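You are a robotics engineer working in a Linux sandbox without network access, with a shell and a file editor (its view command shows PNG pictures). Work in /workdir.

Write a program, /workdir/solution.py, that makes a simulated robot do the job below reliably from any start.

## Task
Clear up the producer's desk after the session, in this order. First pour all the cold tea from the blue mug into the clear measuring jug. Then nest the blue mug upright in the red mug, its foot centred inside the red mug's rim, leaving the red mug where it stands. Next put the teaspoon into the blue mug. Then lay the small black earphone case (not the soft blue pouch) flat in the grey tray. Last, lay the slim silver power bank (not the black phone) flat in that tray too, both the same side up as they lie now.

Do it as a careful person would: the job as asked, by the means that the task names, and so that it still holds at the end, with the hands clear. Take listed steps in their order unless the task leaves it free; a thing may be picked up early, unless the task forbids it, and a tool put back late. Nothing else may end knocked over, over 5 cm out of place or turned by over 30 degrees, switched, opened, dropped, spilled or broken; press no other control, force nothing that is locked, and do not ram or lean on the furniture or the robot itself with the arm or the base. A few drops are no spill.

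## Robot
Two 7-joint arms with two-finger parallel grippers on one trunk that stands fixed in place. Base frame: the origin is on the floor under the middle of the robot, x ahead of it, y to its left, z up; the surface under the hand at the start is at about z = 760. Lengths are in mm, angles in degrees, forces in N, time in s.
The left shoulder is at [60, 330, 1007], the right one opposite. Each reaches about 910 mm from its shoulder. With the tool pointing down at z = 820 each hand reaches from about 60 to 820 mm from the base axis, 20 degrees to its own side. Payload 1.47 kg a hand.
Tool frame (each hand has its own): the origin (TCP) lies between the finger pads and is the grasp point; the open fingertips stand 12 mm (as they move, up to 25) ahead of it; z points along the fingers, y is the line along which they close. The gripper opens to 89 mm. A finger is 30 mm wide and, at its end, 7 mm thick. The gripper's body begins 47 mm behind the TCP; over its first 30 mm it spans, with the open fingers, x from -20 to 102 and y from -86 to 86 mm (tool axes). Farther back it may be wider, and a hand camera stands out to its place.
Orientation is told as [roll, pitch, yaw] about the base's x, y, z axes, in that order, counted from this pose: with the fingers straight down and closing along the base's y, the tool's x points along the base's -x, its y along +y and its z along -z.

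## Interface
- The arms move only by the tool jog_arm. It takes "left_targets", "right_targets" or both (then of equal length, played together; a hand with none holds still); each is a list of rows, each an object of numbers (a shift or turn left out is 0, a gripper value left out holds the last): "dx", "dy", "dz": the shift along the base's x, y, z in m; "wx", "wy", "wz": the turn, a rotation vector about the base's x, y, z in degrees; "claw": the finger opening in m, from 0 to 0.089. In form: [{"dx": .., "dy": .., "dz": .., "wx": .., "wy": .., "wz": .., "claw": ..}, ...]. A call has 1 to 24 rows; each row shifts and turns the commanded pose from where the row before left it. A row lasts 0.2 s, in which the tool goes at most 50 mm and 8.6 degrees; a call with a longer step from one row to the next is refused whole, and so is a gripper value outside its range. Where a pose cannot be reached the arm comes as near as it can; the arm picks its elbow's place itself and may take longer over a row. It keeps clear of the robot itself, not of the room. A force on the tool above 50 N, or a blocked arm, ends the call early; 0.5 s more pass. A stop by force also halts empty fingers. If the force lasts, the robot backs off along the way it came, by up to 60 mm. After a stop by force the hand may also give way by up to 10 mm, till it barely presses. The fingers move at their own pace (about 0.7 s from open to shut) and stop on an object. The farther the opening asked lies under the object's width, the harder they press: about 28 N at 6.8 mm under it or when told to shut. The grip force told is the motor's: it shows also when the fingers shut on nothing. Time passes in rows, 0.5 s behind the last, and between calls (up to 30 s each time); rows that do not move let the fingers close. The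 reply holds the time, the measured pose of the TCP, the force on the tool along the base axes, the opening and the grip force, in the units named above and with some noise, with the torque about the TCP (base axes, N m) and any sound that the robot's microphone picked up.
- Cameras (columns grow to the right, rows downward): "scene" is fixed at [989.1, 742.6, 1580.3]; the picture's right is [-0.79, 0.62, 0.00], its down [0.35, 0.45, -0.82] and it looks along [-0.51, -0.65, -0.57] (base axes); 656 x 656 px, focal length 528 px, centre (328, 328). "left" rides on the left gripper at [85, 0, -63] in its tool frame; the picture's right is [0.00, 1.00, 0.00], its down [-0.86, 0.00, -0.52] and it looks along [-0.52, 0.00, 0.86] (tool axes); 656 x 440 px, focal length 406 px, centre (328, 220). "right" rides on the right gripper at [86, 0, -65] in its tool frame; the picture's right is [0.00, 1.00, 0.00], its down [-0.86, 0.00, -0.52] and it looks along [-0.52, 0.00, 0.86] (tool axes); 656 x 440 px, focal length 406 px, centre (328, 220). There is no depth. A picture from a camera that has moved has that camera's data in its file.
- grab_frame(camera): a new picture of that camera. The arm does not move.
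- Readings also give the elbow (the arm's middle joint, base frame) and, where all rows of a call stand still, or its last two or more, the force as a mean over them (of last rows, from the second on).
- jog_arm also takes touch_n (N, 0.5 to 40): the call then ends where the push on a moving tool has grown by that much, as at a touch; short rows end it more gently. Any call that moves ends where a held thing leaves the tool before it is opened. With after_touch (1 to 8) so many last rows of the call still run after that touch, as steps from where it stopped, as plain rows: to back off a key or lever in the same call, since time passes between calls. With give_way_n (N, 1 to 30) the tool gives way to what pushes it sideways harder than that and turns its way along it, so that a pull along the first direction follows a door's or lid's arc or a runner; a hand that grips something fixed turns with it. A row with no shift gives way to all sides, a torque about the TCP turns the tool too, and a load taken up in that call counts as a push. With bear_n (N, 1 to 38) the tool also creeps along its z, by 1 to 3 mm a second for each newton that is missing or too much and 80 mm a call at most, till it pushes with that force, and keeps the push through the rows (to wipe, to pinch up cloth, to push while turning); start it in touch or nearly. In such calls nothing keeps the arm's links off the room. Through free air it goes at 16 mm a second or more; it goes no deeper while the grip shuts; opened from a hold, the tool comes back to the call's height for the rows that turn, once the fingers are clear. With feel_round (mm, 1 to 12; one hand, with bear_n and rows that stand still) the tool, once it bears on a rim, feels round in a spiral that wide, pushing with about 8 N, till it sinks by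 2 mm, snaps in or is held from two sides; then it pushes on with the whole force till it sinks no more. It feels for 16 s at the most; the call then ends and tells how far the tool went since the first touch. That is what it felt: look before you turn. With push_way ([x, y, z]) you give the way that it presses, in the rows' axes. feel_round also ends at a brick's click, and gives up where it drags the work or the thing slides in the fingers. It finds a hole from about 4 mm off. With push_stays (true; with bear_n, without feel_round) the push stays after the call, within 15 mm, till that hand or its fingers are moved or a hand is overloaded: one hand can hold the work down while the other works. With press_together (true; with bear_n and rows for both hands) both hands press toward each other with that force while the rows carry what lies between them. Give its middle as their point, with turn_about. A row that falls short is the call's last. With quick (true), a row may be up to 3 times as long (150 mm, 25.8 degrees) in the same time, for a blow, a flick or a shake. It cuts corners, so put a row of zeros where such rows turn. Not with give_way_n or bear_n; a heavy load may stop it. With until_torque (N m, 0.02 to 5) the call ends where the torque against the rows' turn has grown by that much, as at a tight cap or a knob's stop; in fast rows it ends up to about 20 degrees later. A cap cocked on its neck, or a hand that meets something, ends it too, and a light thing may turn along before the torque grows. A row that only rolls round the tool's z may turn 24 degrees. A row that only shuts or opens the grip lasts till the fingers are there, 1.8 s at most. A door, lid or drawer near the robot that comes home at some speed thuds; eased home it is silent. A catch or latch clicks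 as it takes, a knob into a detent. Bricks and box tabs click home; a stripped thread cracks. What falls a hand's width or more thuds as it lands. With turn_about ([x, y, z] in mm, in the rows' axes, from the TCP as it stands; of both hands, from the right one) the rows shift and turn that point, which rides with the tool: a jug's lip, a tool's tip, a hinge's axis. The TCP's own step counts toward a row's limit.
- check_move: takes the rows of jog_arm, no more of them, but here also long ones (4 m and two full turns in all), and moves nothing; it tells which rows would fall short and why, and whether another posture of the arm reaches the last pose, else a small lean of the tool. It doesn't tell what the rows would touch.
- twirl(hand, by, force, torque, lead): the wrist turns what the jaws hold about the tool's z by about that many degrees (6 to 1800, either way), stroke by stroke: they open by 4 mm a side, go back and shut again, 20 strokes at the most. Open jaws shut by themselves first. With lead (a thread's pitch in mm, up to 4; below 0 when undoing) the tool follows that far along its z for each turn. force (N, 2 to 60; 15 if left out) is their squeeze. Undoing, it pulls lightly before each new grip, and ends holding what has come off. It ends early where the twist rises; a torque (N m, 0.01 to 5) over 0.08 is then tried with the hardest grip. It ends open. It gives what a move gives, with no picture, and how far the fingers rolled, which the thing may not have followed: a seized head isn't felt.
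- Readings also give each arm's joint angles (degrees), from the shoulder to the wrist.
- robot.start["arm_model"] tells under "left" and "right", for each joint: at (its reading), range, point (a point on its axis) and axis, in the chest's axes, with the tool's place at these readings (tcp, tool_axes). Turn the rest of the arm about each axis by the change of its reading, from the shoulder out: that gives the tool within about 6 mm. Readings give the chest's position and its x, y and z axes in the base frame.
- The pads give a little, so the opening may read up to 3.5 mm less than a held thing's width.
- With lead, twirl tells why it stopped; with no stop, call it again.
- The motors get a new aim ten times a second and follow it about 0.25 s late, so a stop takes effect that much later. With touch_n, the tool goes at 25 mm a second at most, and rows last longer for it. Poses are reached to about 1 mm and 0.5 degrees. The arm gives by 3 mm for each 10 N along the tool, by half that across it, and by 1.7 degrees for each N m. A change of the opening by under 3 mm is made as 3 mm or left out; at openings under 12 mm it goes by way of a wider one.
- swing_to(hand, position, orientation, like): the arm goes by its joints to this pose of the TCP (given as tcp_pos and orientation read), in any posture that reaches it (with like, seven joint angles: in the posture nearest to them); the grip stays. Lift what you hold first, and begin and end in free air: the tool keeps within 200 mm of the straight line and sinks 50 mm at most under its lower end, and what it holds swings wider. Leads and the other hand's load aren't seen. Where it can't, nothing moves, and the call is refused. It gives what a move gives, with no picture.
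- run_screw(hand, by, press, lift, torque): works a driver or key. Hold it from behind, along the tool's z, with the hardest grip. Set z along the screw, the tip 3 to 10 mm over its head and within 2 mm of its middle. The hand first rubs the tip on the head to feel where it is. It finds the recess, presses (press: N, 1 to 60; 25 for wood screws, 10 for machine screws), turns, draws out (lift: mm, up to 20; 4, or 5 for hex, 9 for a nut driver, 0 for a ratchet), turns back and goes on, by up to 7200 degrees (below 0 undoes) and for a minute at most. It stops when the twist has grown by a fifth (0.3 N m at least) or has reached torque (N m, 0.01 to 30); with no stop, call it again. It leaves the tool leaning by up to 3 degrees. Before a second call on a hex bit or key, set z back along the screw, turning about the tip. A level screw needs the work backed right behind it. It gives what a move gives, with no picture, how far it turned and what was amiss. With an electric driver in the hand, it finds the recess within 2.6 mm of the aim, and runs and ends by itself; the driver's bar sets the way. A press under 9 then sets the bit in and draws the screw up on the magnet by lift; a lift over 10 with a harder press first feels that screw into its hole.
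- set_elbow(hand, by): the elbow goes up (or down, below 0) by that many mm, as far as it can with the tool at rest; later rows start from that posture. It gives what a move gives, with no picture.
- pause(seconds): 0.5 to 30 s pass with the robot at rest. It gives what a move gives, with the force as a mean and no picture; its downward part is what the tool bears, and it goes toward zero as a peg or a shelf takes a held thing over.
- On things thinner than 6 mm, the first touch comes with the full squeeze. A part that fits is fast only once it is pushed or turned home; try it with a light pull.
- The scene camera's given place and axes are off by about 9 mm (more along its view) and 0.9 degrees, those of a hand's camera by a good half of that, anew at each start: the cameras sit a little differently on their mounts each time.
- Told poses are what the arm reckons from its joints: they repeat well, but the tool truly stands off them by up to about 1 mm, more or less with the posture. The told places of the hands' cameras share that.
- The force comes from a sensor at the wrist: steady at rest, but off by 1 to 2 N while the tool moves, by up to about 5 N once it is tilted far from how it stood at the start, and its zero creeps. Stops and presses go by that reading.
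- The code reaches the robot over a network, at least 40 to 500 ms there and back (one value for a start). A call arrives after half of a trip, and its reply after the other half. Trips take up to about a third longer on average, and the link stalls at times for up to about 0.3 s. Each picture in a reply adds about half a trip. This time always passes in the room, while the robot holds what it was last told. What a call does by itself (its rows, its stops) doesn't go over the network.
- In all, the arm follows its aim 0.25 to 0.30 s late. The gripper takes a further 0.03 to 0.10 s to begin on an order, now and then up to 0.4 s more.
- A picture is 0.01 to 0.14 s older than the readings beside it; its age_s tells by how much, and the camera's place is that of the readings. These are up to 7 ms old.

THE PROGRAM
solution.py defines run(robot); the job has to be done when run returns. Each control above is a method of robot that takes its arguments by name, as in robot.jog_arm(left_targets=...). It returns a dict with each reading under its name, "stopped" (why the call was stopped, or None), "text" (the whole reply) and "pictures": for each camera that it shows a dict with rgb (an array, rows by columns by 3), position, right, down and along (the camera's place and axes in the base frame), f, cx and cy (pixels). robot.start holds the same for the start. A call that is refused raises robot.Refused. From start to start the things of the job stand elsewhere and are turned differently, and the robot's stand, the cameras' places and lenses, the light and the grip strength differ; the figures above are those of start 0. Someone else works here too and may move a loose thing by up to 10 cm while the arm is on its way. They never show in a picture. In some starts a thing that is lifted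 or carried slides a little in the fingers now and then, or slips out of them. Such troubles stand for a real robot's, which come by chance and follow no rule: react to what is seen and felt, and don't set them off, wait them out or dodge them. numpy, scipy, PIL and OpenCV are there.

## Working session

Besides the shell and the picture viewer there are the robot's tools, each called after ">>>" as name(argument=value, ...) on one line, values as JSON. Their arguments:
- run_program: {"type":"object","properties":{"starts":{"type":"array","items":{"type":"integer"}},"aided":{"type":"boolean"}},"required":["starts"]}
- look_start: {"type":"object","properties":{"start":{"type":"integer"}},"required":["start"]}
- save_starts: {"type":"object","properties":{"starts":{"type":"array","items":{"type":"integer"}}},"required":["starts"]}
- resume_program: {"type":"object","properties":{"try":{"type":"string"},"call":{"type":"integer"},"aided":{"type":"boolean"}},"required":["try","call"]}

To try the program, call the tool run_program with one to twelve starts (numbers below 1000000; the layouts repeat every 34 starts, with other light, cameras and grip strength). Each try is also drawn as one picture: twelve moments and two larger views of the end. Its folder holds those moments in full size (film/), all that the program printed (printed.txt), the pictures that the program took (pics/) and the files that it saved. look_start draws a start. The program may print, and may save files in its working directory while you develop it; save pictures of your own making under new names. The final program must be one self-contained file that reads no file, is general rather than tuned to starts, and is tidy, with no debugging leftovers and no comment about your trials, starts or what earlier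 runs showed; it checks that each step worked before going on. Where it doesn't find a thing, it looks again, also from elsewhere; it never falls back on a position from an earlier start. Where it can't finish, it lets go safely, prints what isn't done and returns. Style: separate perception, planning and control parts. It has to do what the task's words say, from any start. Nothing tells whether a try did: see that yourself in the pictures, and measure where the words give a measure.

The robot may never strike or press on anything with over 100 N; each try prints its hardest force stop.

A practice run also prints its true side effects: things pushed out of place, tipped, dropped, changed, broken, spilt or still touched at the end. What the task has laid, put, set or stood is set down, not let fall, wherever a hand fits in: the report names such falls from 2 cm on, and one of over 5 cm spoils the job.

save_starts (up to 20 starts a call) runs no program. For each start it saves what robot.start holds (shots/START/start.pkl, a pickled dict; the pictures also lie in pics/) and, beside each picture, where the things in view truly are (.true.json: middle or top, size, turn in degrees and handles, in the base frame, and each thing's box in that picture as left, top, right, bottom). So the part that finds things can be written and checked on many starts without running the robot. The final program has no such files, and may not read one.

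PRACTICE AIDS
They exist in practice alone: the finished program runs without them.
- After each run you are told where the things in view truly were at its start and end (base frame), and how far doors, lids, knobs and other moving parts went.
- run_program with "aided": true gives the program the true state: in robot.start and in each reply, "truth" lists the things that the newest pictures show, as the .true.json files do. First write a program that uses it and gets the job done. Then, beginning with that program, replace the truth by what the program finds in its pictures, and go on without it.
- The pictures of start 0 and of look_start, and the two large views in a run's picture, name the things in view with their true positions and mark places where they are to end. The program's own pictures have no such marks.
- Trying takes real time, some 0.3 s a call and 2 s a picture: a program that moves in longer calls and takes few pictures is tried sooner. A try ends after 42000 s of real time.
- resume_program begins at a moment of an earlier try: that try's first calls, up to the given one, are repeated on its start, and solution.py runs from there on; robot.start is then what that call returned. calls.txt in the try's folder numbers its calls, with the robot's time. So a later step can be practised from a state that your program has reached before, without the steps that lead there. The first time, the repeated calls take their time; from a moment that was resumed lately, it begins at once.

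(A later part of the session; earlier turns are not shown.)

```bash
cd /workdir; mkdir -p dev; cat > dev/ov.py <<'E'
import pickle,json,numpy as np,cv2
for s in range(34):
    st=pickle.load(open(f'shots/{s}/start.pkl','rb'))
    th={}
    for c in ['scene','left','right']:
        for t in json.load(open(f'shots/{s}/pics/000_{c}.true.json'))['things']:
            k=(t['name'],tuple(t.get('centre',t.get('top'))))
            th[k]=t
    print(s,'L',st['left_tcp_pos'],st['left_orientation'],'R',st['right_tcp_pos'],st['right_orientation'],'cam',st['pictures']['scene']['position'],st['pictures']['scene']['f'],st['pictures']['left']['f'], st['chest position'])
    for k,t in th.items(): print('    ',t['name'],k[1],t['size'],t['yaw'],t.get('foot_top_z'),t.get('handles',''))
E
python3 dev/ov.py
```

```text
0 L [307.2, 90.4, 1251.8] [0.0, 0.0, 0.0] R [342.2, -189.0, 1258.8] [0.0, -0.1, 0.1] cam [ 989.1  742.6 1580.3] 527.9 406.3 [0.0, 0.1, 1007.1]
     mug (436.0, -341.0, 807.0) [116.0, 78.0, 95.0] 61.0 [760.0, 855.0] [[461.0, -294.0, 815.0]]
     measuring jug (712.0, -439.0, 832.0) [173.0, 120.0, 145.0] 27.0 [760.0, 905.0] [[784.0, -403.0, 840.0]]
     mug (694.0, -63.0, 807.0) [116.0, 78.0, 95.0] 149.0 [760.0, 855.0] [[648.0, -35.0, 815.0]]
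     teaspoon (528.0, -143.0, 767.0) [140.0, 29.0, 14.0] -75.0 [760.0, 774.0] [[523.0, -124.0, 767.0]]
     earphone case (491.0, 459.0, 809.0) [66.0, 85.0, 30.0] -74.0 [794.0, 824.0] 
     drive tray (480.0, 80.0, 763.0) [238.0, 118.0] -90.0 None 
     slim power bank (613.0, 70.0, 766.0) [50.0, 95.0, 12.0] 167.0 [760.0, 772.0] 
1 L [319.5, 23.9, 1155.9] [0.0, 0.0, 0.0] R [331.7, -323.0, 1181.6] [-0.1, 0.0, -0.1] cam [1124.6 -877.  2055.5] 781.9 406.3 [0.0, 0.1, 1006.8]
     mug (403.0, -448.0, 807.0) [116.0, 78.0, 95.0] 119.0 [760.0, 855.0] [[378.0, -401.0, 815.0]]
     measuring jug (649.0, -563.0, 832.0) [173.0, 120.0, 145.0] 141.0 [760.0, 905.0] [[586.0, -512.0, 840.0]]
     mug (775.0, -160.0, 807.0) [116.0, 78.0, 95.0] -83.0 [760.0, 855.0] [[782.0, -213.0, 815.0]]
     teaspoon (483.0, -230.0, 767.0) [140.0, 29.0, 14.0] 173.0 [760.0, 774.0] [[502.0, -232.0, 767.0]]
     earphone case (415.0, 358.0, 809.0) [66.0, 85.0, 30.0] -87.0 [794.0, 824.0] 
     drive tray (480.0, -20.0, 763.0) [238.0, 118.0] -90.0 None 
     slim power bank (777.0, 34.0, 766.0) [50.0, 95.0, 12.0] 93.0 [760.0, 772.0] 
     drive tray (480.0, -20.0, 772.0) [250.0, 130.0, 25.0] -90.0 [760.0, 785.0] 
     mobile phone (475.0, 169.0, 764.0) [73.0, 152.0, 9.0] -93.0 [760.0, 769.0] 
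2 L [315.5, 55.8, 1238.3] [-0.1, 0.0, 0.0] R [309.3, -238.9, 1234.9] [0.0, 0.0, 0.0] cam [ 1206.3 -1052.5  1678.4] 873.3 406.3 [-0.1, 0.1, 1006.8]
     mug (425.0, -307.0, 807.0) [116.0, 78.0, 95.0] -55.0 [760.0, 855.0] [[456.0, -351.0, 815.0]]
     measuring jug (496.0, -547.0, 832.0) [173.0, 120.0, 145.0] 2.0 [760.0, 905.0] [[576.0, -544.0, 840.0]]
     mug (716.0, -105.0, 807.0) [116.0, 78.0, 95.0] 175.0 [760.0, 855.0] [[663.0, -100.0, 815.0]]
     teaspoon (433.0, -189.0, 767.0) [140.0, 29.0, 14.0] -168.0 [760.0, 774.0] [[452.0, -185.0, 767.0]]
     earphone case (442.0, 354.0, 809.0) [66.0, 85.0, 30.0] 107.0 [794.0, 824.0] 
     drive tray (430.0, -20.0, 763.0) [238.0, 118.0] -90.0 None 
     slim power bank (743.0, 43.0, 766.0) [50.0, 95.0, 12.0] 177.0 [760.0, 772.0] 
3 L [320.5, -2.1, 1206.0] [0.0, 0.0, 0.0] R [308.2, -345.3, 1238.7] [0.1, -0.1, 0.0] cam [1148.2  483.5 1634.6] 498.1 406.3 [-0.0, -0.2, 1006.8]
     mug (395.0, -440.0, 807.0) [116.0, 78.0, 95.0] -4.0 [760.0, 855.0] [[448.0, -443.0, 815.0]]
     measuring jug (718.0, -428.0, 832.0) [173.0, 120.0, 145.0] 155.0 [760.0, 905.0] [[645.0, -394.0, 840.0]]
     mug (661.0, -242.0, 807.0) [116.0, 78.0, 95.0] 85.0 [760.0, 855.0] [[666.0, -189.0, 815.0]]
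     teaspoon (451.0, -311.0, 767.0) [140.0, 29.0, 14.0] -131.0 [760.0, 774.0] [[464.0, -296.0, 767.0]]
     earphone case (472.0, 361.0, 809.0) [66.0, 85.0, 30.0] -112.0 [794.0, 824.0] 
     drive tray (480.0, -20.0, 763.0) [238.0, 118.0] -90.0 None 
     slim power bank (623.0, -93.0, 766.0) [50.0, 95.0, 12.0] 8.0 [760.0, 772.0] 
4 L [302.7, 105.5, 1252.7] [0.0, 0.0, 0.0] R [290.4, -135.6, 1275.0] [0.0, 0.0, -0.1] cam [ 832.3  553.2 1770.4] 489.2 406.3 [0.2, 0.1, 1006.9]
     mug (477.0, -362.0, 807.0) [116.0, 78.0, 95.0] 59.0 [760.0, 855.0] [[504.0, -315.0, 815.0]]
     measuring jug (688.0, -256.0, 832.0) [173.0, 120.0, 145.0] -96.0 [760.0, 905.0] [[680.0, -336.0, 840.0]]
     mug (634.0, -74.0, 807.0) [116.0, 78.0, 95.0] -85.0 [760.0, 855.0] [[639.0, -127.0, 815.0]]
     teaspoon (301.0, -80.0, 767.0) [140.0, 29.0, 14.0] -80.0 [760.0, 774.0] [[298.0, -61.0, 767.0]]
     earphone case (312.0, 460.0, 809.0) [66.0, 85.0, 30.0] -13.0 [794.0, 824.0] 
     drive tray (430.0, 80.0, 763.0) [238.0, 118.0] -90.0 None 
     slim power bank (700.0, 102.0, 766.0) [50.0, 95.0, 12.0] -3.0 [760.0, 772.0] 
5 L [383.1, 78.9, 1226.5] [-0.1, 0.1, -0.1] R [301.4, -249.9, 1198.4] [0.0, 0.0, 0.0] cam [ 948.3 -559.  1692. ] 595.6 406.3 [0.0, 0.0, 1007.0]
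     mug (516.0, -365.0, 807.0) [116.0, 78.0, 95.0] 126.0 [760.0, 855.0] [[485.0, -321.0, 815.0]]
     measuring jug (722.0, -301.0, 832.0) [173.0, 120.0, 145.0] 62.0 [760.0, 905.0] [[759.0, -230.0, 840.0]]
     mug (526.0, -156.0, 807.0) [116.0, 78.0, 95.0] -71.0 [760.0, 855.0] [[543.0, -207.0, 815.0]]
     teaspoon (387.0, -159.0, 767.0) [140.0, 29.0, 14.0] 42.0 [760.0, 774.0] [[373.0, -172.0, 767.0]]
     earphone case (429.0, 469.0, 809.0) [66.0, 85.0, 30.0] -9.0 [794.0, 824.0] 
     drive tray (480.0, 80.0, 763.0) [238.0, 118.0] -90.0 None 
     slim power bank (713.0, -53.0, 766.0) [50.0, 95.0, 12.0] -148.0 [760.0, 772.0] 
6 L [383.7, 78.2, 1192.4] [0.0, 0.1, 0.0] R [337.7, -200.3, 1261.6] [0.1, 0.0, -0.1] cam [ 902.   626.1 1650. ] 531.2 406.3 [0.1, 0.0, 1007.1]
     mug (373.0, -307.0, 807.0) [116.0, 78.0, 95.0] -136.0 [760.0, 855.0] [[334.0, -344.0, 815.0]]
     measuring jug (576.0, -391.0, 832.0) [173.0, 120.0, 145.0] -78.0 [760.0, 905.0] [[593.0, -470.0, 840.0]]
     mug (572.0, -92.0, 807.0) [116.0, 78.0, 95.0] 168.0 [760.0, 855.0] [[520.0, -81.0, 815.0]]
     teaspoon (382.0, -183.0, 767.0) [140.0, 29.0, 14.0] -155.0 [760.0, 774.0] [[400.0, -175.0, 767.0]]
     earphone case (387.0, 454.0, 809.0) [66.0, 85.0, 30.0] -152.0 [794.0, 824.0] 
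     drive tray (430.0, 80.0, 763.0) [238.0, 118.0] -90.0 None 
     slim power bank (571.0, 62.0, 766.0) [50.0, 95.0, 12.0] 121.0 [760.0, 772.0] 
     drive tray (430.0, 80.0, 772.0) [250.0, 130.0, 25.0] -90.0 [760.0, 785.0] 
7 L [309.7, 82.6, 1274.8] [0.0, 0.0, 0.0] R [315.1, -233.5, 1208.4] [0.0, 0.0, -0.1] cam [ 853.8 -770.  1534.8] 578.8 406.3 [-0.0, -0.0, 1007.1]
     mug (511.0, -413.0, 807.0) [116.0, 78.0, 95.0] -89.0 [760.0, 855.0] [[512.0, -467.0, 815.0]]
     measuring jug (671.0, -359.0, 832.0) [173.0, 120.0, 145.0] -113.0 [760.0, 905.0] [[640.0, -433.0, 840.0]]
     mug (718.0, -86.0, 807.0) [116.0, 78.0, 95.0] -58.0 [760.0, 855.0] [[747.0, -132.0, 815.0]]
     teaspoon (461.0, -103.0, 767.0) [140.0, 29.0, 14.0] 170.0 [760.0, 774.0] [[480.0, -106.0, 767.0]]
     earphone case (407.0, 458.0, 809.0) [66.0, 85.0, 30.0] -45.0 [794.0, 824.0] 
     drive tray (530.0, 80.0, 763.0) [238.0, 118.0] -90.0 None 
     slim power bank (680.0, 63.0, 766.0) [50.0, 95.0, 12.0] 170.0 [760.0, 772.0] 
8 L [391.0, 24.0, 1192.7] [0.0, 0.0, 0.1] R [302.1, -248.9, 1278.3] [0.0, 0.0, 0.0] cam [ 847.2  507.1 1854.7] 531.4 406.3 [-0.1, 0.0, 1006.9]
     mug (497.0, -487.0, 807.0) [116.0, 78.0, 95.0] -5.0 [760.0, 855.0] [[550.0, -492.0, 815.0]]
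     measuring jug (567.0, -319.0, 832.0) [173.0, 120.0, 145.0] 176.0 [760.0, 905.0] [[487.0, -314.0, 840.0]]
     mug (730.0, -306.0, 807.0) [116.0, 78.0, 95.0] -79.0 [760.0, 855.0] [[741.0, -358.0, 815.0]]
     teaspoon (378.0, -305.0, 767.0) [140.0, 29.0, 14.0] -124.0 [760.0, 774.0] [[389.0, -289.0, 767.0]]
     earphone case (353.0, 419.0, 809.0) [66.0, 85.0, 30.0] -94.0 [794.0, 824.0] 
     drive tray (480.0, -20.0, 763.0) [238.0, 118.0] -90.0 None 
     slim power bank (737.0, -95.0, 766.0) [50.0, 95.0, 12.0] 110.0 [760.0, 772.0] 
     drive tray (480.0, -20.0, 772.0) [250.0, 130.0, 25.0] -90.0 [760.0, 785.0] 
9 L [317.6, 42.1, 1155.8] [0.0, 0.0, 0.0] R [313.1, -235.1, 1242.6] [0.2, 0.0, 0.0] cam [1254.2  515.2 2069.3] 624.8 406.3 [-0.1, 0.1, 1007.1]
     mug (556.0, -265.0, 807.0) [116.0, 78.0, 95.0] -98.0 [760.0, 855.0] [[548.0, -318.0, 815.0]]
     measuring jug (725.0, -523.0, 832.0) [173.0, 120.0, 145.0] -94.0 [760.0, 905.0] [[720.0, -603.0, 840.0]]
     mug (729.0, -285.0, 807.0) [116.0, 78.0, 95.0] -97.0 [760.0, 855.0] [[722.0, -338.0, 815.0]]
     teaspoon (452.0, -313.0, 767.0) [140.0, 29.0, 14.0] 109.0 [760.0, 774.0] [[458.0, -331.0, 767.0]]
     earphone case (396.0, 414.0, 809.0) [66.0, 85.0, 30.0] -172.0 [794.0, 824.0] 
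     drive tray (530.0, 30.0, 763.0) [238.0, 118.0] -90.0 None 
     slim power bank (681.0, 43.0, 766.0) [50.0, 95.0, 12.0] 82.0 [760.0, 772.0] 
     drive tray (530.0, 30.0, 772.0) [250.0, 130.0, 25.0] -90.0 [760.0, 785.0] 
10 L [319.5, 31.2, 1156.5] [-0.1, -0.1, 0.0] R [293.2, -259.4, 1177.0] [0.0, 0.1, -0.1] cam [1014.7  363.1 1787. ] 493.1 406.3 [-0.1, 0.0, 1007.2]
     mug (445.0, -504.0, 807.0) [116.0, 78.0, 95.0] -54.0 [760.0, 855.0] [[477.0, -547.0, 815.0]]
     measuring jug (668.0, -370.0, 832.0) [173.0, 120.0, 145.0] 138.0 [760.0, 905.0] [[608.0, -317.0, 840.0]]
     mug (620.0, -141.0, 807.0) [116.0, 78.0, 95.0] 139.0 [760.0, 855.0] [[580.0, -107.0, 815.0]]
     teaspoon (343.0, -266.0, 767.0) [140.0, 29.0, 14.0] 178.0 [760.0, 774.0] [[362.0, -267.0, 767.0]]
     earphone case (329.0, 369.0, 809.0) [66.0, 85.0, 30.0] 103.0 [794.0, 824.0] 
     drive tray (430.0, -20.0, 763.0) [238.0, 118.0] -90.0 None 
     slim power bank (645.0, -32.0, 766.0) [50.0, 95.0, 12.0] -96.0 [760.0, 772.0] 
     drive tray (430.0, -20.0, 772.0) [250.0, 130.0, 25.0] -90.0 [760.0, 785.0] 
     mobile phone (425.0, 169.0, 764.0) [73.0, 152.0, 9.0] -93.0 [760.0, 769.0] 
11 L [311.7, 75.1, 1281.9] [0.1, -0.1, -0.2] R [330.0, -211.2, 1226.8] [0.0, 0.0, -0.1] cam [ 638.8 -852.3 1661. ] 578.3 406.3 [-0.0, 0.1, 1006.9]
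     mug (412.0, -383.0, 807.0) [116.0, 78.0, 95.0] 99.0 [760.0, 855.0] [[404.0, -330.0, 815.0]]
     measuring jug (680.0, -435.0, 832.0) [173.0, 120.0, 145.0] -74.0 [760.0, 905.0] [[701.0, -513.0, 840.0]]
     mug (609.0, -98.0, 807.0) [116.0, 78.0, 95.0] -11.0 [760.0, 855.0] [[661.0, -108.0, 815.0]]
     teaspoon (335.0, -77.0, 767.0) [140.0, 29.0, 14.0] 177.0 [760.0, 774.0] [[354.0, -78.0, 767.0]]
     earphone case (393.0, 456.0, 809.0) [66.0, 85.0, 30.0] -139.0 [794.0, 824.0] 
     drive tray (430.0, 80.0, 763.0) [238.0, 118.0] -90.0 None 
     slim power bank (750.0, 99.0, 766.0) [50.0, 95.0, 12.0] -179.0 [760.0, 772.0] 
12 L [310.0, 81.0, 1244.3] [0.0, 0.0, 0.0] R [348.6, -178.7, 1268.2] [0.0, 0.0, 0.0] cam [ 422.9  792.7 1736.1] 530.5 406.3 [-0.0, -0.0, 1007.0]
     mug (418.0, -295.0, 807.0) [116.0, 78.0, 95.0] 123.0 [760.0, 855.0] [[389.0, -250.0, 815.0]]
     measuring jug (741.0, -444.0, 832.0) [173.0, 120.0, 145.0] 7.0 [760.0, 905.0] [[820.0, -435.0, 840.0]]
     mug (618.0, -109.0, 807.0) [116.0, 78.0, 95.0] -108.0 [760.0, 855.0] [[602.0, -160.0, 815.0]]
     teaspoon (380.0, -133.0, 767.0) [140.0, 29.0, 14.0] 26.0 [760.0, 774.0] [[362.0, -141.0, 767.0]]
     earphone case (444.0, 458.0, 809.0) [66.0, 85.0, 30.0] -150.0 [794.0, 824.0] 
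     drive tray (480.0, 80.0, 763.0) [238.0, 118.0] -90.0 None 
     slim power bank (693.0, 52.0, 766.0) [50.0, 95.0, 12.0] 146.0 [760.0, 772.0] 
13 L [319.5, 23.6, 1156.0] [0.0, 0.0, 0.0] R [330.7, -323.8, 1183.5] [0.0, 0.0, 0.0] cam [1136.1 -653.  1773.3] 696.2 406.3 [0.2, 0.0, 1007.0]
     mug (438.0, -383.0, 807.0) [116.0, 78.0, 95.0] 150.0 [760.0, 855.0] [[392.0, -357.0, 815.0]]
     measuring jug (762.0, -568.0, 832.0) [173.0, 120.0, 145.0] 77.0 [760.0, 905.0] [[781.0, -490.0, 840.0]]
     mug (652.0, -255.0, 807.0) [116.0, 78.0, 95.0] 139.0 [760.0, 855.0] [[612.0, -220.0, 815.0]]
     teaspoon (450.0, -250.0, 767.0) [140.0, 29.0, 14.0] 0.0 [760.0, 774.0] [[431.0, -250.0, 767.0]]
     earphone case (342.0, 483.0, 809.0) [66.0, 85.0, 30.0] -9.0 [794.0, 824.0] 
     drive tray (480.0, -70.0, 763.0) [238.0, 118.0] -90.0 None 
     slim power bank (721.0, -88.0, 766.0) [50.0, 95.0, 12.0] -77.0 [760.0, 772.0] 
     mobile phone (475.0, 119.0, 764.0) [73.0, 152.0, 9.0] -93.0 [760.0, 769.0] 
     drive tray (480.0, -70.0, 772.0) [250.0, 130.0, 25.0] -90.0 [760.0, 785.0] 
14 L [381.5, 87.1, 1204.2] [0.0, 0.0, 0.0] R [327.5, -215.2, 1204.9] [0.1, 0.0, 0.1] cam [ 883.8  468.5 1941.4] 451.1 406.3 [-0.1, -0.1, 1006.9]
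     mug (360.0, -422.0, 807.0) [116.0, 78.0, 95.0] 176.0 [760.0, 855.0] [[307.0, -418.0, 815.0]]
     measuring jug (694.0, -433.0, 832.0) [173.0, 120.0, 145.0] 71.0 [760.0, 905.0] [[719.0, -357.0, 840.0]]
     mug (660.0, 72.0, 807.0) [116.0, 78.0, 95.0] -98.0 [760.0, 855.0] [[652.0, 19.0, 815.0]]
     teaspoon (375.0, -85.0, 767.0) [140.0, 29.0, 14.0] 7.0 [760.0, 774.0] [[356.0, -87.0, 767.0]]
     earphone case (287.0, 542.0, 809.0) [66.0, 85.0, 30.0] -178.0 [794.0, 824.0] 
     drive tray (430.0, 80.0, 763.0) [238.0, 118.0] -90.0 None 
     slim power bank (719.0, -91.0, 766.0) [50.0, 95.0, 12.0] 16.0 [760.0, 772.0] 
     drive tray (430.0, 80.0, 772.0) [250.0, 130.0, 25.0] -90.0 [760.0, 785.0] 
15 L [319.2, 24.4, 1155.9] [0.0, 0.0, -0.1] R [297.0, -255.2, 1226.8] [0.0, 0.0, 0.0] cam [ 936.   355.  1891.3] 486.2 406.3 [-0.0, 0.1, 1006.9]
     mug (449.0, -468.0, 807.0) [116.0, 78.0, 95.0] 55.0 [760.0, 855.0] [[480.0, -425.0, 815.0]]
     measuring jug (699.0, -355.0, 832.0) [173.0, 120.0, 145.0] -180.0 [760.0, 905.0] [[619.0, -356.0, 840.0]]
     mug (483.0, -299.0, 807.0) [116.0, 78.0, 95.0] 24.0 [760.0, 855.0] [[532.0, -277.0, 815.0]]
     teaspoon (626.0, -107.0, 767.0) [140.0, 29.0, 14.0] -89.0 [760.0, 774.0] [[626.0, -88.0, 767.0]]
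     earphone case (365.0, 418.0, 809.0) [66.0, 85.0, 30.0] -160.0 [794.0, 824.0] 
     drive tray (480.0, -20.0, 763.0) [238.0, 118.0] -90.0 None 
     slim power bank (752.0, -114.0, 766.0) [50.0, 95.0, 12.0] -77.0 [760.0, 772.0] 
     drive tray (480.0, -20.0, 772.0) [250.0, 130.0, 25.0] -90.0 [760.0, 785.0] 
     mobile phone (475.0, 169.0, 764.0) [73.0, 152.0, 9.0] -93.0 [760.0, 769.0] 
16 L [315.4, 57.7, 1237.4] [0.0, 0.1, 0.0] R [325.2, -218.0, 1263.0] [0.0, -0.1, 0.0] cam [ 760.6  462.8 1852.7] 510.2 406.3 [-0.0, -0.1, 1007.1]
     mug (451.0, -338.0, 807.0) [116.0, 78.0, 95.0] -95.0 [760.0, 855.0] [[446.0, -391.0, 815.0]]
     measuring jug (612.0, -369.0, 832.0) [173.0, 120.0, 145.0] -22.0 [760.0, 905.0] [[687.0, -399.0, 840.0]]
     mug (701.0, 13.0, 807.0) [116.0, 78.0, 95.0] 65.0 [760.0, 855.0] [[724.0, 62.0, 815.0]]
     teaspoon (317.0, -211.0, 767.0) [140.0, 29.0, 14.0] -59.0 [760.0, 774.0] [[307.0, -195.0, 767.0]]
     earphone case (297.0, 407.0, 809.0) [66.0, 85.0, 30.0] 180.0 [794.0, 824.0] 
     drive tray (430.0, 30.0, 763.0) [238.0, 118.0] -90.0 None 
     slim power bank (565.0, 70.0, 766.0) [50.0, 95.0, 12.0] 83.0 [760.0, 772.0] 
17 L [305.9, 93.3, 1261.8] [0.1, 0.0, 0.1] R [363.2, -146.1, 1221.0] [0.0, 0.0, 0.0] cam [ 675.8 -605.7 1852.7] 547.6 406.3 [0.0, -0.1, 1007.1]
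     mug (511.0, -215.0, 807.0) [116.0, 78.0, 95.0] 73.0 [760.0, 855.0] [[527.0, -164.0, 815.0]]
     measuring jug (730.0, -377.0, 832.0) [173.0, 120.0, 145.0] -8.0 [760.0, 905.0] [[810.0, -389.0, 840.0]]
     mug (739.0, -29.0, 807.0) [116.0, 78.0, 95.0] -148.0 [760.0, 855.0] [[694.0, -57.0, 815.0]]
     teaspoon (488.0, -61.0, 767.0) [140.0, 29.0, 14.0] -19.0 [760.0, 774.0] [[470.0, -55.0, 767.0]]
     earphone case (369.0, 621.0, 809.0) [66.0, 85.0, 30.0] 4.0 [794.0, 824.0] 
     drive tray (480.0, 130.0, 763.0) [238.0, 118.0] -90.0 None 
     slim power bank (764.0, 134.0, 766.0) [50.0, 95.0, 12.0] -8.0 [760.0, 772.0] 
18 L [310.0, 81.0, 1273.1] [0.0, 0.0, 0.0] R [348.3, -179.3, 1218.5] [0.0, 0.0, 0.0] cam [ 352.2  803.1 1689. ] 541.2 406.3 [-0.2, 0.1, 1007.1]
     mug (460.0, -340.0, 807.0) [116.0, 78.0, 95.0] -96.0 [760.0, 855.0] [[455.0, -393.0, 815.0]]
     measuring jug (773.0, -395.0, 832.0) [173.0, 120.0, 145.0] -145.0 [760.0, 905.0] [[707.0, -441.0, 840.0]]
     mug (789.0, 70.0, 807.0) [116.0, 78.0, 95.0] -96.0 [760.0, 855.0] [[783.0, 17.0, 815.0]]
     teaspoon (448.0, -170.0, 767.0) [140.0, 29.0, 14.0] -19.0 [760.0, 774.0] [[430.0, -164.0, 767.0]]
     earphone case (567.0, 462.0, 809.0) [66.0, 85.0, 30.0] 112.0 [794.0, 824.0] 
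     drive tray (530.0, 80.0, 763.0) [238.0, 118.0] -90.0 None 
     slim power bank (776.0, -126.0, 766.0) [50.0, 95.0, 12.0] 160.0 [760.0, 772.0] 
19 L [391.9, -0.7, 1178.3] [0.1, 0.0, 0.0] R [320.8, -333.6, 1191.2] [0.0, 0.0, 0.0] cam [1138.1  831.2 1963. ] 651.1 406.3 [0.1, -0.1, 1007.1]
     mug (517.0, -441.0, 807.0) [116.0, 78.0, 95.0] -86.0 [760.0, 855.0] [[521.0, -494.0, 815.0]]
     measuring jug (681.0, -498.0, 832.0) [173.0, 120.0, 145.0] -75.0 [760.0, 905.0] [[701.0, -576.0, 840.0]]
     mug (694.0, -310.0, 807.0) [116.0, 78.0, 95.0] 35.0 [760.0, 855.0] [[737.0, -279.0, 815.0]]
     teaspoon (533.0, -222.0, 767.0) [140.0, 29.0, 14.0] -62.0 [760.0, 774.0] [[524.0, -205.0, 767.0]]
     earphone case (357.0, 441.0, 809.0) [66.0, 85.0, 30.0] 53.0 [794.0, 824.0] 
     drive tray (480.0, 30.0, 763.0) [238.0, 118.0] -90.0 None 
     slim power bank (785.0, -10.0, 766.0) [50.0, 95.0, 12.0] -16.0 [760.0, 772.0] 
     drive tray (480.0, 30.0, 772.0) [250.0, 130.0, 25.0] -90.0 [760.0, 785.0] 
20 L [318.7, 30.7, 1155.9] [0.0, 0.0, 0.0] R [297.4, -256.2, 1195.5] [0.2, -0.1, 0.0] cam [ 896.4  668.4 1625.5] 538.0 406.3 [0.0, -0.1, 1007.1]
     mug (570.0, -381.0, 807.0) [116.0, 78.0, 95.0] 101.0 [760.0, 855.0] [[560.0, -328.0, 815.0]]
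     measuring jug (762.0, -397.0, 832.0) [173.0, 120.0, 145.0] -5.0 [760.0, 905.0] [[843.0, -404.0, 840.0]]
     mug (696.0, -271.0, 807.0) [116.0, 78.0, 95.0] 1.0 [760.0, 855.0] [[749.0, -270.0, 815.0]]
     teaspoon (414.0, -355.0, 767.0) [140.0, 29.0, 14.0] -76.0 [760.0, 774.0] [[409.0, -336.0, 767.0]]
     earphone case (439.0, 314.0, 809.0) [66.0, 85.0, 30.0] 22.0 [794.0, 824.0] 
     drive tray (530.0, -70.0, 763.0) [238.0, 118.0] -90.0 None 
     slim power bank (777.0, -154.0, 766.0) [50.0, 95.0, 12.0] -29.0 [760.0, 772.0] 
21 L [320.0, 16.6, 1221.8] [0.0, -0.1, 0.0] R [339.5, -314.5, 1181.7] [0.0, 0.0, 0.0] cam [ 622.6 -714.5 1902.9] 544.6 406.3 [-0.2, 0.1, 1007.0]
     mug (385.0, -412.0, 807.0) [116.0, 78.0, 95.0] -136.0 [760.0, 855.0] [[346.0, -449.0, 815.0]]
     measuring jug (653.0, -546.0, 832.0) [173.0, 120.0, 145.0] 70.0 [760.0, 905.0] [[680.0, -471.0, 840.0]]
     mug (663.0, -354.0, 807.0) [116.0, 78.0, 95.0] -52.0 [760.0, 855.0] [[696.0, -397.0, 815.0]]
     teaspoon (446.0, -301.0, 767.0) [140.0, 29.0, 14.0] 168.0 [760.0, 774.0] [[465.0, -305.0, 767.0]]
     earphone case (312.0, 354.0, 809.0) [66.0, 85.0, 30.0] 163.0 [794.0, 824.0] 
     drive tray (430.0, -70.0, 763.0) [238.0, 118.0] -90.0 None 
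     slim power bank (625.0, -93.0, 766.0) [50.0, 95.0, 12.0] 131.0 [760.0, 772.0] 
22 L [320.0, 9.5, 1253.6] [0.0, 0.0, -0.2] R [320.0, -333.4, 1207.2] [-0.1, -0.1, 0.3] cam [1153.3  -33.2 1754.9] 563.7 406.3 [0.0, -0.0, 1007.0]
     mug (415.0, -453.0, 807.0) [116.0, 78.0, 95.0] 100.0 [760.0, 855.0] [[406.0, -401.0, 815.0]]
     measuring jug (635.0, -391.0, 832.0) [173.0, 120.0, 145.0] 89.0 [760.0, 905.0] [[637.0, -310.0, 840.0]]
     mug (685.0, -115.0, 807.0) [116.0, 78.0, 95.0] -132.0 [760.0, 855.0] [[649.0, -155.0, 815.0]]
     teaspoon (528.0, -310.0, 767.0) [140.0, 29.0, 14.0] 77.0 [760.0, 774.0] [[524.0, -329.0, 767.0]]
     earphone case (351.0, 393.0, 809.0) [66.0, 85.0, 30.0] -27.0 [794.0, 824.0] 
     drive tray (480.0, -20.0, 763.0) [238.0, 118.0] -90.0 None 
     slim power bank (609.0, -4.0, 766.0) [50.0, 95.0, 12.0] 88.0 [760.0, 772.0] 
23 L [319.3, 29.2, 1156.0] [0.0, 0.0, 0.0] R [320.3, -224.1, 1219.7] [0.1, 0.0, 0.2] cam [ 672.  -728.5 1579. ] 680.8 406.3 [0.1, 0.0, 1007.1]
     mug (457.0, -327.0, 807.0) [116.0, 78.0, 95.0] 86.0 [760.0, 855.0] [[461.0, -274.0, 815.0]]
     measuring jug (616.0, -307.0, 832.0) [173.0, 120.0, 145.0] 21.0 [760.0, 905.0] [[691.0, -279.0, 840.0]]
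     mug (599.0, -140.0, 807.0) [116.0, 78.0, 95.0] -146.0 [760.0, 855.0] [[555.0, -171.0, 815.0]]
     teaspoon (357.0, -346.0, 767.0) [140.0, 29.0, 14.0] -73.0 [760.0, 774.0] [[351.0, -328.0, 767.0]]
     earphone case (506.0, 353.0, 809.0) [66.0, 85.0, 30.0] 62.0 [794.0, 824.0] 
     drive tray (430.0, -20.0, 763.0) [238.0, 118.0] -90.0 None 
     slim power bank (562.0, -4.0, 766.0) [50.0, 95.0, 12.0] -140.0 [760.0, 772.0] 
     drive tray (430.0, -20.0, 772.0) [250.0, 130.0, 25.0] -90.0 [760.0, 785.0] 
     mobile phone (425.0, 169.0, 764.0) [73.0, 152.0, 9.0] -93.0 [760.0, 769.0] 
24 L [316.8, 47.9, 1260.6] [-0.1, 0.0, 0.0] R [336.1, -200.9, 1267.2] [0.1, -0.1, 0.0] cam [1005.4 -707.6 2110.2] 730.8 406.3 [0.1, 0.0, 1007.1]
     mug (455.0, -275.0, 807.0) [116.0, 78.0, 95.0] -72.0 [760.0, 855.0] [[471.0, -326.0, 815.0]]
     measuring jug (747.0, -387.0, 832.0) [173.0, 120.0, 145.0] -98.0 [760.0, 905.0] [[736.0, -466.0, 840.0]]
     mug (750.0, -106.0, 807.0) [116.0, 78.0, 95.0] 97.0 [760.0, 855.0] [[743.0, -53.0, 815.0]]
     teaspoon (402.0, -161.0, 767.0) [140.0, 29.0, 14.0] 4.0 [760.0, 774.0] [[383.0, -163.0, 767.0]]
     earphone case (350.0, 445.0, 809.0) [66.0, 85.0, 30.0] -149.0 [794.0, 824.0] 
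     drive tray (480.0, 30.0, 763.0) [238.0, 118.0] -90.0 None 
     slim power bank (642.0, -21.0, 766.0) [50.0, 95.0, 12.0] 88.0 [760.0, 772.0] 
25 L [383.3, 81.2, 1201.8] [0.0, -0.1, 0.0] R [342.0, -190.8, 1183.8] [-0.1, 0.1, 0.1] cam [ 972.3  436.5 1776.2] 510.0 406.3 [-0.1, -0.1, 1007.0]
     mug (589.0, -342.0, 807.0) [116.0, 78.0, 95.0] -116.0 [760.0, 855.0] [[565.0, -390.0, 815.0]]
     measuring jug (744.0, -265.0, 832.0) [173.0, 120.0, 145.0] 77.0 [760.0, 905.0] [[762.0, -186.0, 840.0]]
     mug (786.0, -76.0, 807.0) [116.0, 78.0, 95.0] -2.0 [760.0, 855.0] [[839.0, -78.0, 815.0]]
     teaspoon (460.0, -70.0, 767.0) [140.0, 29.0, 14.0] 96.0 [760.0, 774.0] [[462.0, -89.0, 767.0]]
     earphone case (471.0, 434.0, 809.0) [66.0, 85.0, 30.0] -173.0 [794.0, 824.0] 
     drive tray (580.0, 30.0, 763.0) [238.0, 118.0] -90.0 None 
     slim power bank (761.0, 28.0, 766.0) [50.0, 95.0, 12.0] -118.0 [760.0, 772.0] 
26 L [360.7, 151.2, 1232.4] [0.0, 0.0, 0.0] R [333.2, -205.0, 1243.4] [-0.2, 0.1, -0.2] cam [ 623.   776.2 1692.9] 598.7 406.3 [-0.0, 0.1, 1006.8]
     mug (450.0, -168.0, 807.0) [116.0, 78.0, 95.0] -90.0 [760.0, 855.0] [[450.0, -222.0, 815.0]]
     measuring jug (450.0, -356.0, 832.0) [173.0, 120.0, 145.0] -115.0 [760.0, 905.0] [[416.0, -429.0, 840.0]]
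     mug (568.0, -141.0, 807.0) [116.0, 78.0, 95.0] 86.0 [760.0, 855.0] [[571.0, -88.0, 815.0]]
     teaspoon (323.0, -81.0, 767.0) [140.0, 29.0, 14.0] -88.0 [760.0, 774.0] [[322.0, -62.0, 767.0]]
     earphone case (333.0, 511.0, 809.0) [66.0, 85.0, 30.0] -108.0 [794.0, 824.0] 
     drive tray (430.0, 130.0, 763.0) [238.0, 118.0] -90.0 None 
     slim power bank (684.0, 37.0, 766.0) [50.0, 95.0, 12.0] 144.0 [760.0, 772.0] 
27 L [315.9, 52.4, 1234.7] [0.0, 0.0, 0.0] R [330.4, -210.0, 1251.8] [-0.2, 0.0, 0.0] cam [ 777.4 -802.7 1563.6] 622.0 406.3 [0.0, -0.1, 1007.1]
     mug (449.0, -374.0, 807.0) [116.0, 78.0, 95.0] -79.0 [760.0, 855.0] [[460.0, -426.0, 815.0]]
     measuring jug (614.0, -402.0, 832.0) [173.0, 120.0, 145.0] -102.0 [760.0, 905.0] [[598.0, -481.0, 840.0]]
     mug (681.0, -167.0, 807.0) [116.0, 78.0, 95.0] -51.0 [760.0, 855.0] [[715.0, -209.0, 815.0]]
     teaspoon (388.0, -173.0, 767.0) [140.0, 29.0, 14.0] 125.0 [760.0, 774.0] [[399.0, -189.0, 767.0]]
     earphone case (382.0, 464.0, 809.0) [66.0, 85.0, 30.0] -86.0 [794.0, 824.0] 
     drive tray (430.0, 80.0, 763.0) [238.0, 118.0] -90.0 None 
     slim power bank (609.0, 67.0, 766.0) [50.0, 95.0, 12.0] 127.0 [760.0, 772.0] 
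28 L [317.0, 48.6, 1243.7] [0.0, 0.0, -0.1] R [334.3, -204.3, 1244.0] [0.0, 0.0, 0.0] cam [ 894.7 1001.5 1894.2] 843.0 406.3 [0.0, 0.1, 1006.9]
     mug (427.0, -411.0, 807.0) [116.0, 78.0, 95.0] -128.0 [760.0, 855.0] [[394.0, -454.0, 815.0]]
     measuring jug (607.0, -320.0, 832.0) [173.0, 120.0, 145.0] -91.0 [760.0, 905.0] [[606.0, -400.0, 840.0]]
     mug (565.0, -78.0, 807.0) [116.0, 78.0, 95.0] -167.0 [760.0, 855.0] [[512.0, -90.0, 815.0]]
     teaspoon (439.0, -248.0, 767.0) [140.0, 29.0, 14.0] -87.0 [760.0, 774.0] [[438.0, -229.0, 767.0]]
     earphone case (470.0, 522.0, 809.0) [66.0, 85.0, 30.0] -78.0 [794.0, 824.0] 
     drive tray (430.0, 130.0, 763.0) [238.0, 118.0] -90.0 None 
     slim power bank (702.0, 28.0, 766.0) [50.0, 95.0, 12.0] -38.0 [760.0, 772.0] 
29 L [316.7, 48.3, 1276.7] [0.0, 0.0, 0.0] R [304.1, -246.2, 1214.7] [0.2, 0.0, -0.1] cam [ 863.9  512.4 1838.9] 471.6 406.3 [0.0, 0.1, 1007.2]
     mug (447.0, -411.0, 807.0) [116.0, 78.0, 95.0] -160.0 [760.0, 855.0] [[397.0, -429.0, 815.0]]
     measuring jug (639.0, -568.0, 832.0) [173.0, 120.0, 145.0] -136.0 [760.0, 905.0] [[582.0, -625.0, 840.0]]
     mug (580.0, -118.0, 807.0) [116.0, 78.0, 95.0] -90.0 [760.0, 855.0] [[580.0, -172.0, 815.0]]
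     teaspoon (333.0, -155.0, 767.0) [140.0, 29.0, 14.0] 21.0 [760.0, 774.0] [[315.0, -162.0, 767.0]]
     earphone case (324.0, 404.0, 809.0) [66.0, 85.0, 30.0] -4.0 [794.0, 824.0] 
     drive tray (430.0, 30.0, 763.0) [238.0, 118.0] -90.0 None 
     slim power bank (691.0, -75.0, 766.0) [50.0, 95.0, 12.0] 51.0 [760.0, 772.0] 
30 L [378.9, 101.1, 1207.8] [0.0, 0.0, 0.1] R [322.8, -221.6, 1199.6] [0.0, 0.0, 0.0] cam [ 793.5  546.2 1824.8] 510.2 406.3 [-0.1, 0.1, 1007.1]
     mug (420.0, -336.0, 807.0) [116.0, 78.0, 95.0] -44.0 [760.0, 855.0] [[458.0, -374.0, 815.0]]
     measuring jug (629.0, -411.0, 832.0) [173.0, 120.0, 145.0] 24.0 [760.0, 905.0] [[703.0, -378.0, 840.0]]
     mug (573.0, -105.0, 807.0) [116.0, 78.0, 95.0] -86.0 [760.0, 855.0] [[576.0, -158.0, 815.0]]
     teaspoon (318.0, -37.0, 767.0) [140.0, 29.0, 14.0] 86.0 [760.0, 774.0] [[317.0, -56.0, 767.0]]
     earphone case (337.0, 446.0, 809.0) [66.0, 85.0, 30.0] -7.0 [794.0, 824.0] 
     drive tray (430.0, 80.0, 763.0) [238.0, 118.0] -90.0 None 
     slim power bank (723.0, 67.0, 766.0) [50.0, 95.0, 12.0] 82.0 [760.0, 772.0] 
     drive tray (430.0, 80.0, 772.0) [250.0, 130.0, 25.0] -90.0 [760.0, 785.0] 
31 L [382.0, 87.4, 1198.3] [0.0, 0.0, 0.0] R [315.1, -232.5, 1225.4] [0.0, 0.0, 0.0] cam [1019.1  314.9 1825.2] 496.9 406.3 [-0.1, 0.2, 1007.0]
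     mug (492.0, -313.0, 807.0) [116.0, 78.0, 95.0] 104.0 [760.0, 855.0] [[479.0, -261.0, 815.0]]
     measuring jug (692.0, -286.0, 832.0) [173.0, 120.0, 145.0] 160.0 [760.0, 905.0] [[617.0, -258.0, 840.0]]
     mug (741.0, -118.0, 807.0) [116.0, 78.0, 95.0] -4.0 [760.0, 855.0] [[794.0, -123.0, 815.0]]
     teaspoon (398.0, -290.0, 767.0) [140.0, 29.0, 14.0] -90.0 [760.0, 774.0] [[398.0, -271.0, 767.0]]
     earphone case (346.0, 461.0, 809.0) [66.0, 85.0, 30.0] 159.0 [794.0, 824.0] 
     drive tray (480.0, -20.0, 763.0) [238.0, 118.0] -90.0 None 
     slim power bank (597.0, -90.0, 766.0) [50.0, 95.0, 12.0] -19.0 [760.0, 772.0] 
32 L [387.0, 60.6, 1197.0] [0.0, 0.0, 0.0] R [326.1, -216.9, 1235.9] [0.1, 0.0, 0.0] cam [ 753.8  827.7 1642. ] 507.3 406.3 [0.0, -0.2, 1006.9]
     mug (380.0, -330.0, 807.0) [116.0, 78.0, 95.0] -1.0 [760.0, 855.0] [[433.0, -331.0, 815.0]]
     measuring jug (638.0, -454.0, 832.0) [173.0, 120.0, 145.0] 82.0 [760.0, 905.0] [[648.0, -374.0, 840.0]]
     mug (667.0, -42.0, 807.0) [116.0, 78.0, 95.0] -164.0 [760.0, 855.0] [[615.0, -57.0, 815.0]]
     teaspoon (535.0, -276.0, 767.0) [140.0, 29.0, 14.0] -117.0 [760.0, 774.0] [[544.0, -259.0, 767.0]]
     earphone case (316.0, 512.0, 809.0) [66.0, 85.0, 30.0] 14.0 [794.0, 824.0] 
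     drive tray (430.0, 80.0, 763.0) [238.0, 118.0] -90.0 None 
     slim power bank (558.0, 56.0, 766.0) [50.0, 95.0, 12.0] -81.0 [760.0, 772.0] 
     drive tray (430.0, 80.0, 772.0) [250.0, 130.0, 25.0] -90.0 [760.0, 785.0] 
33 L [319.0, 30.4, 1155.9] [-0.1, 0.1, 0.0] R [320.2, -225.8, 1178.1] [0.0, 0.0, -0.1] cam [ 962.   547.6 1675.7] 536.2 406.3 [-0.0, -0.1, 1007.0]
     mug (499.0, -440.0, 807.0) [116.0, 78.0, 95.0] 132.0 [760.0, 855.0] [[463.0, -400.0, 815.0]]
     measuring jug (685.0, -490.0, 832.0) [173.0, 120.0, 145.0] -100.0 [760.0, 905.0] [[672.0, -569.0, 840.0]]
     mug (761.0, -217.0, 807.0) [116.0, 78.0, 95.0] 154.0 [760.0, 855.0] [[713.0, -193.0, 815.0]]
     teaspoon (458.0, -219.0, 767.0) [140.0, 29.0, 14.0] 4.0 [760.0, 774.0] [[439.0, -221.0, 767.0]]
     earphone case (533.0, 348.0, 809.0) [66.0, 85.0, 30.0] -111.0 [794.0, 824.0] 
     drive tray (530.0, -20.0, 763.0) [238.0, 118.0] -90.0 None 
     slim power bank (758.0, -16.0, 766.0) [50.0, 95.0, 12.0] -80.0 [760.0, 772.0] 
     drive tray (530.0, -20.0, 772.0) [250.0, 130.0, 25.0] -90.0 [760.0, 785.0] 
```

```bash
cd /workdir; cat > dev/mont.py <<'E'
import pickle,numpy as np,cv2
def mont(ims,cols):
    h,w=ims[0].shape[:2]; rows=(len(ims)+cols-1)//cols
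    M=np.zeros((rows*h,cols*w,3),np.uint8)
    for i,im in enumerate(ims): M[i//cols*h:i//cols*h+im.shape[0],i%cols*w:i%cols*w+im.shape[1]]=im
    return M
if __name__=='__main__':
  S=[pickle.load(open(f'shots/{s}/start.pkl','rb')) for s in range(34)]
  for c in ['scene','left','right']:
    n=6 if c=='scene' else 9
    for k in range(0,34,n):
        ims=[]
        for s in range(k,min(34,k+n)):
            im=S[s]['pictures'][c]['rgb'][:,:,::-1].copy(); cv2.putText(im,str(s),(5,25),0,0.9,(0,255,0),2); ims.append(im)
        cv2.imwrite(f'dev/m_{c}_{k}.png',mont(ims,3))
E
python3 dev/mont.py; ls dev
```

```text
m_left_0.png
m_left_18.png
m_left_27.png
m_left_9.png
m_right_0.png
m_right_18.png
m_right_27.png
m_right_9.png
m_scene_0.png
m_scene_12.png
m_scene_18.png
m_scene_24.png
m_scene_30.png
m_scene_6.png
mont.py
ov.py
```

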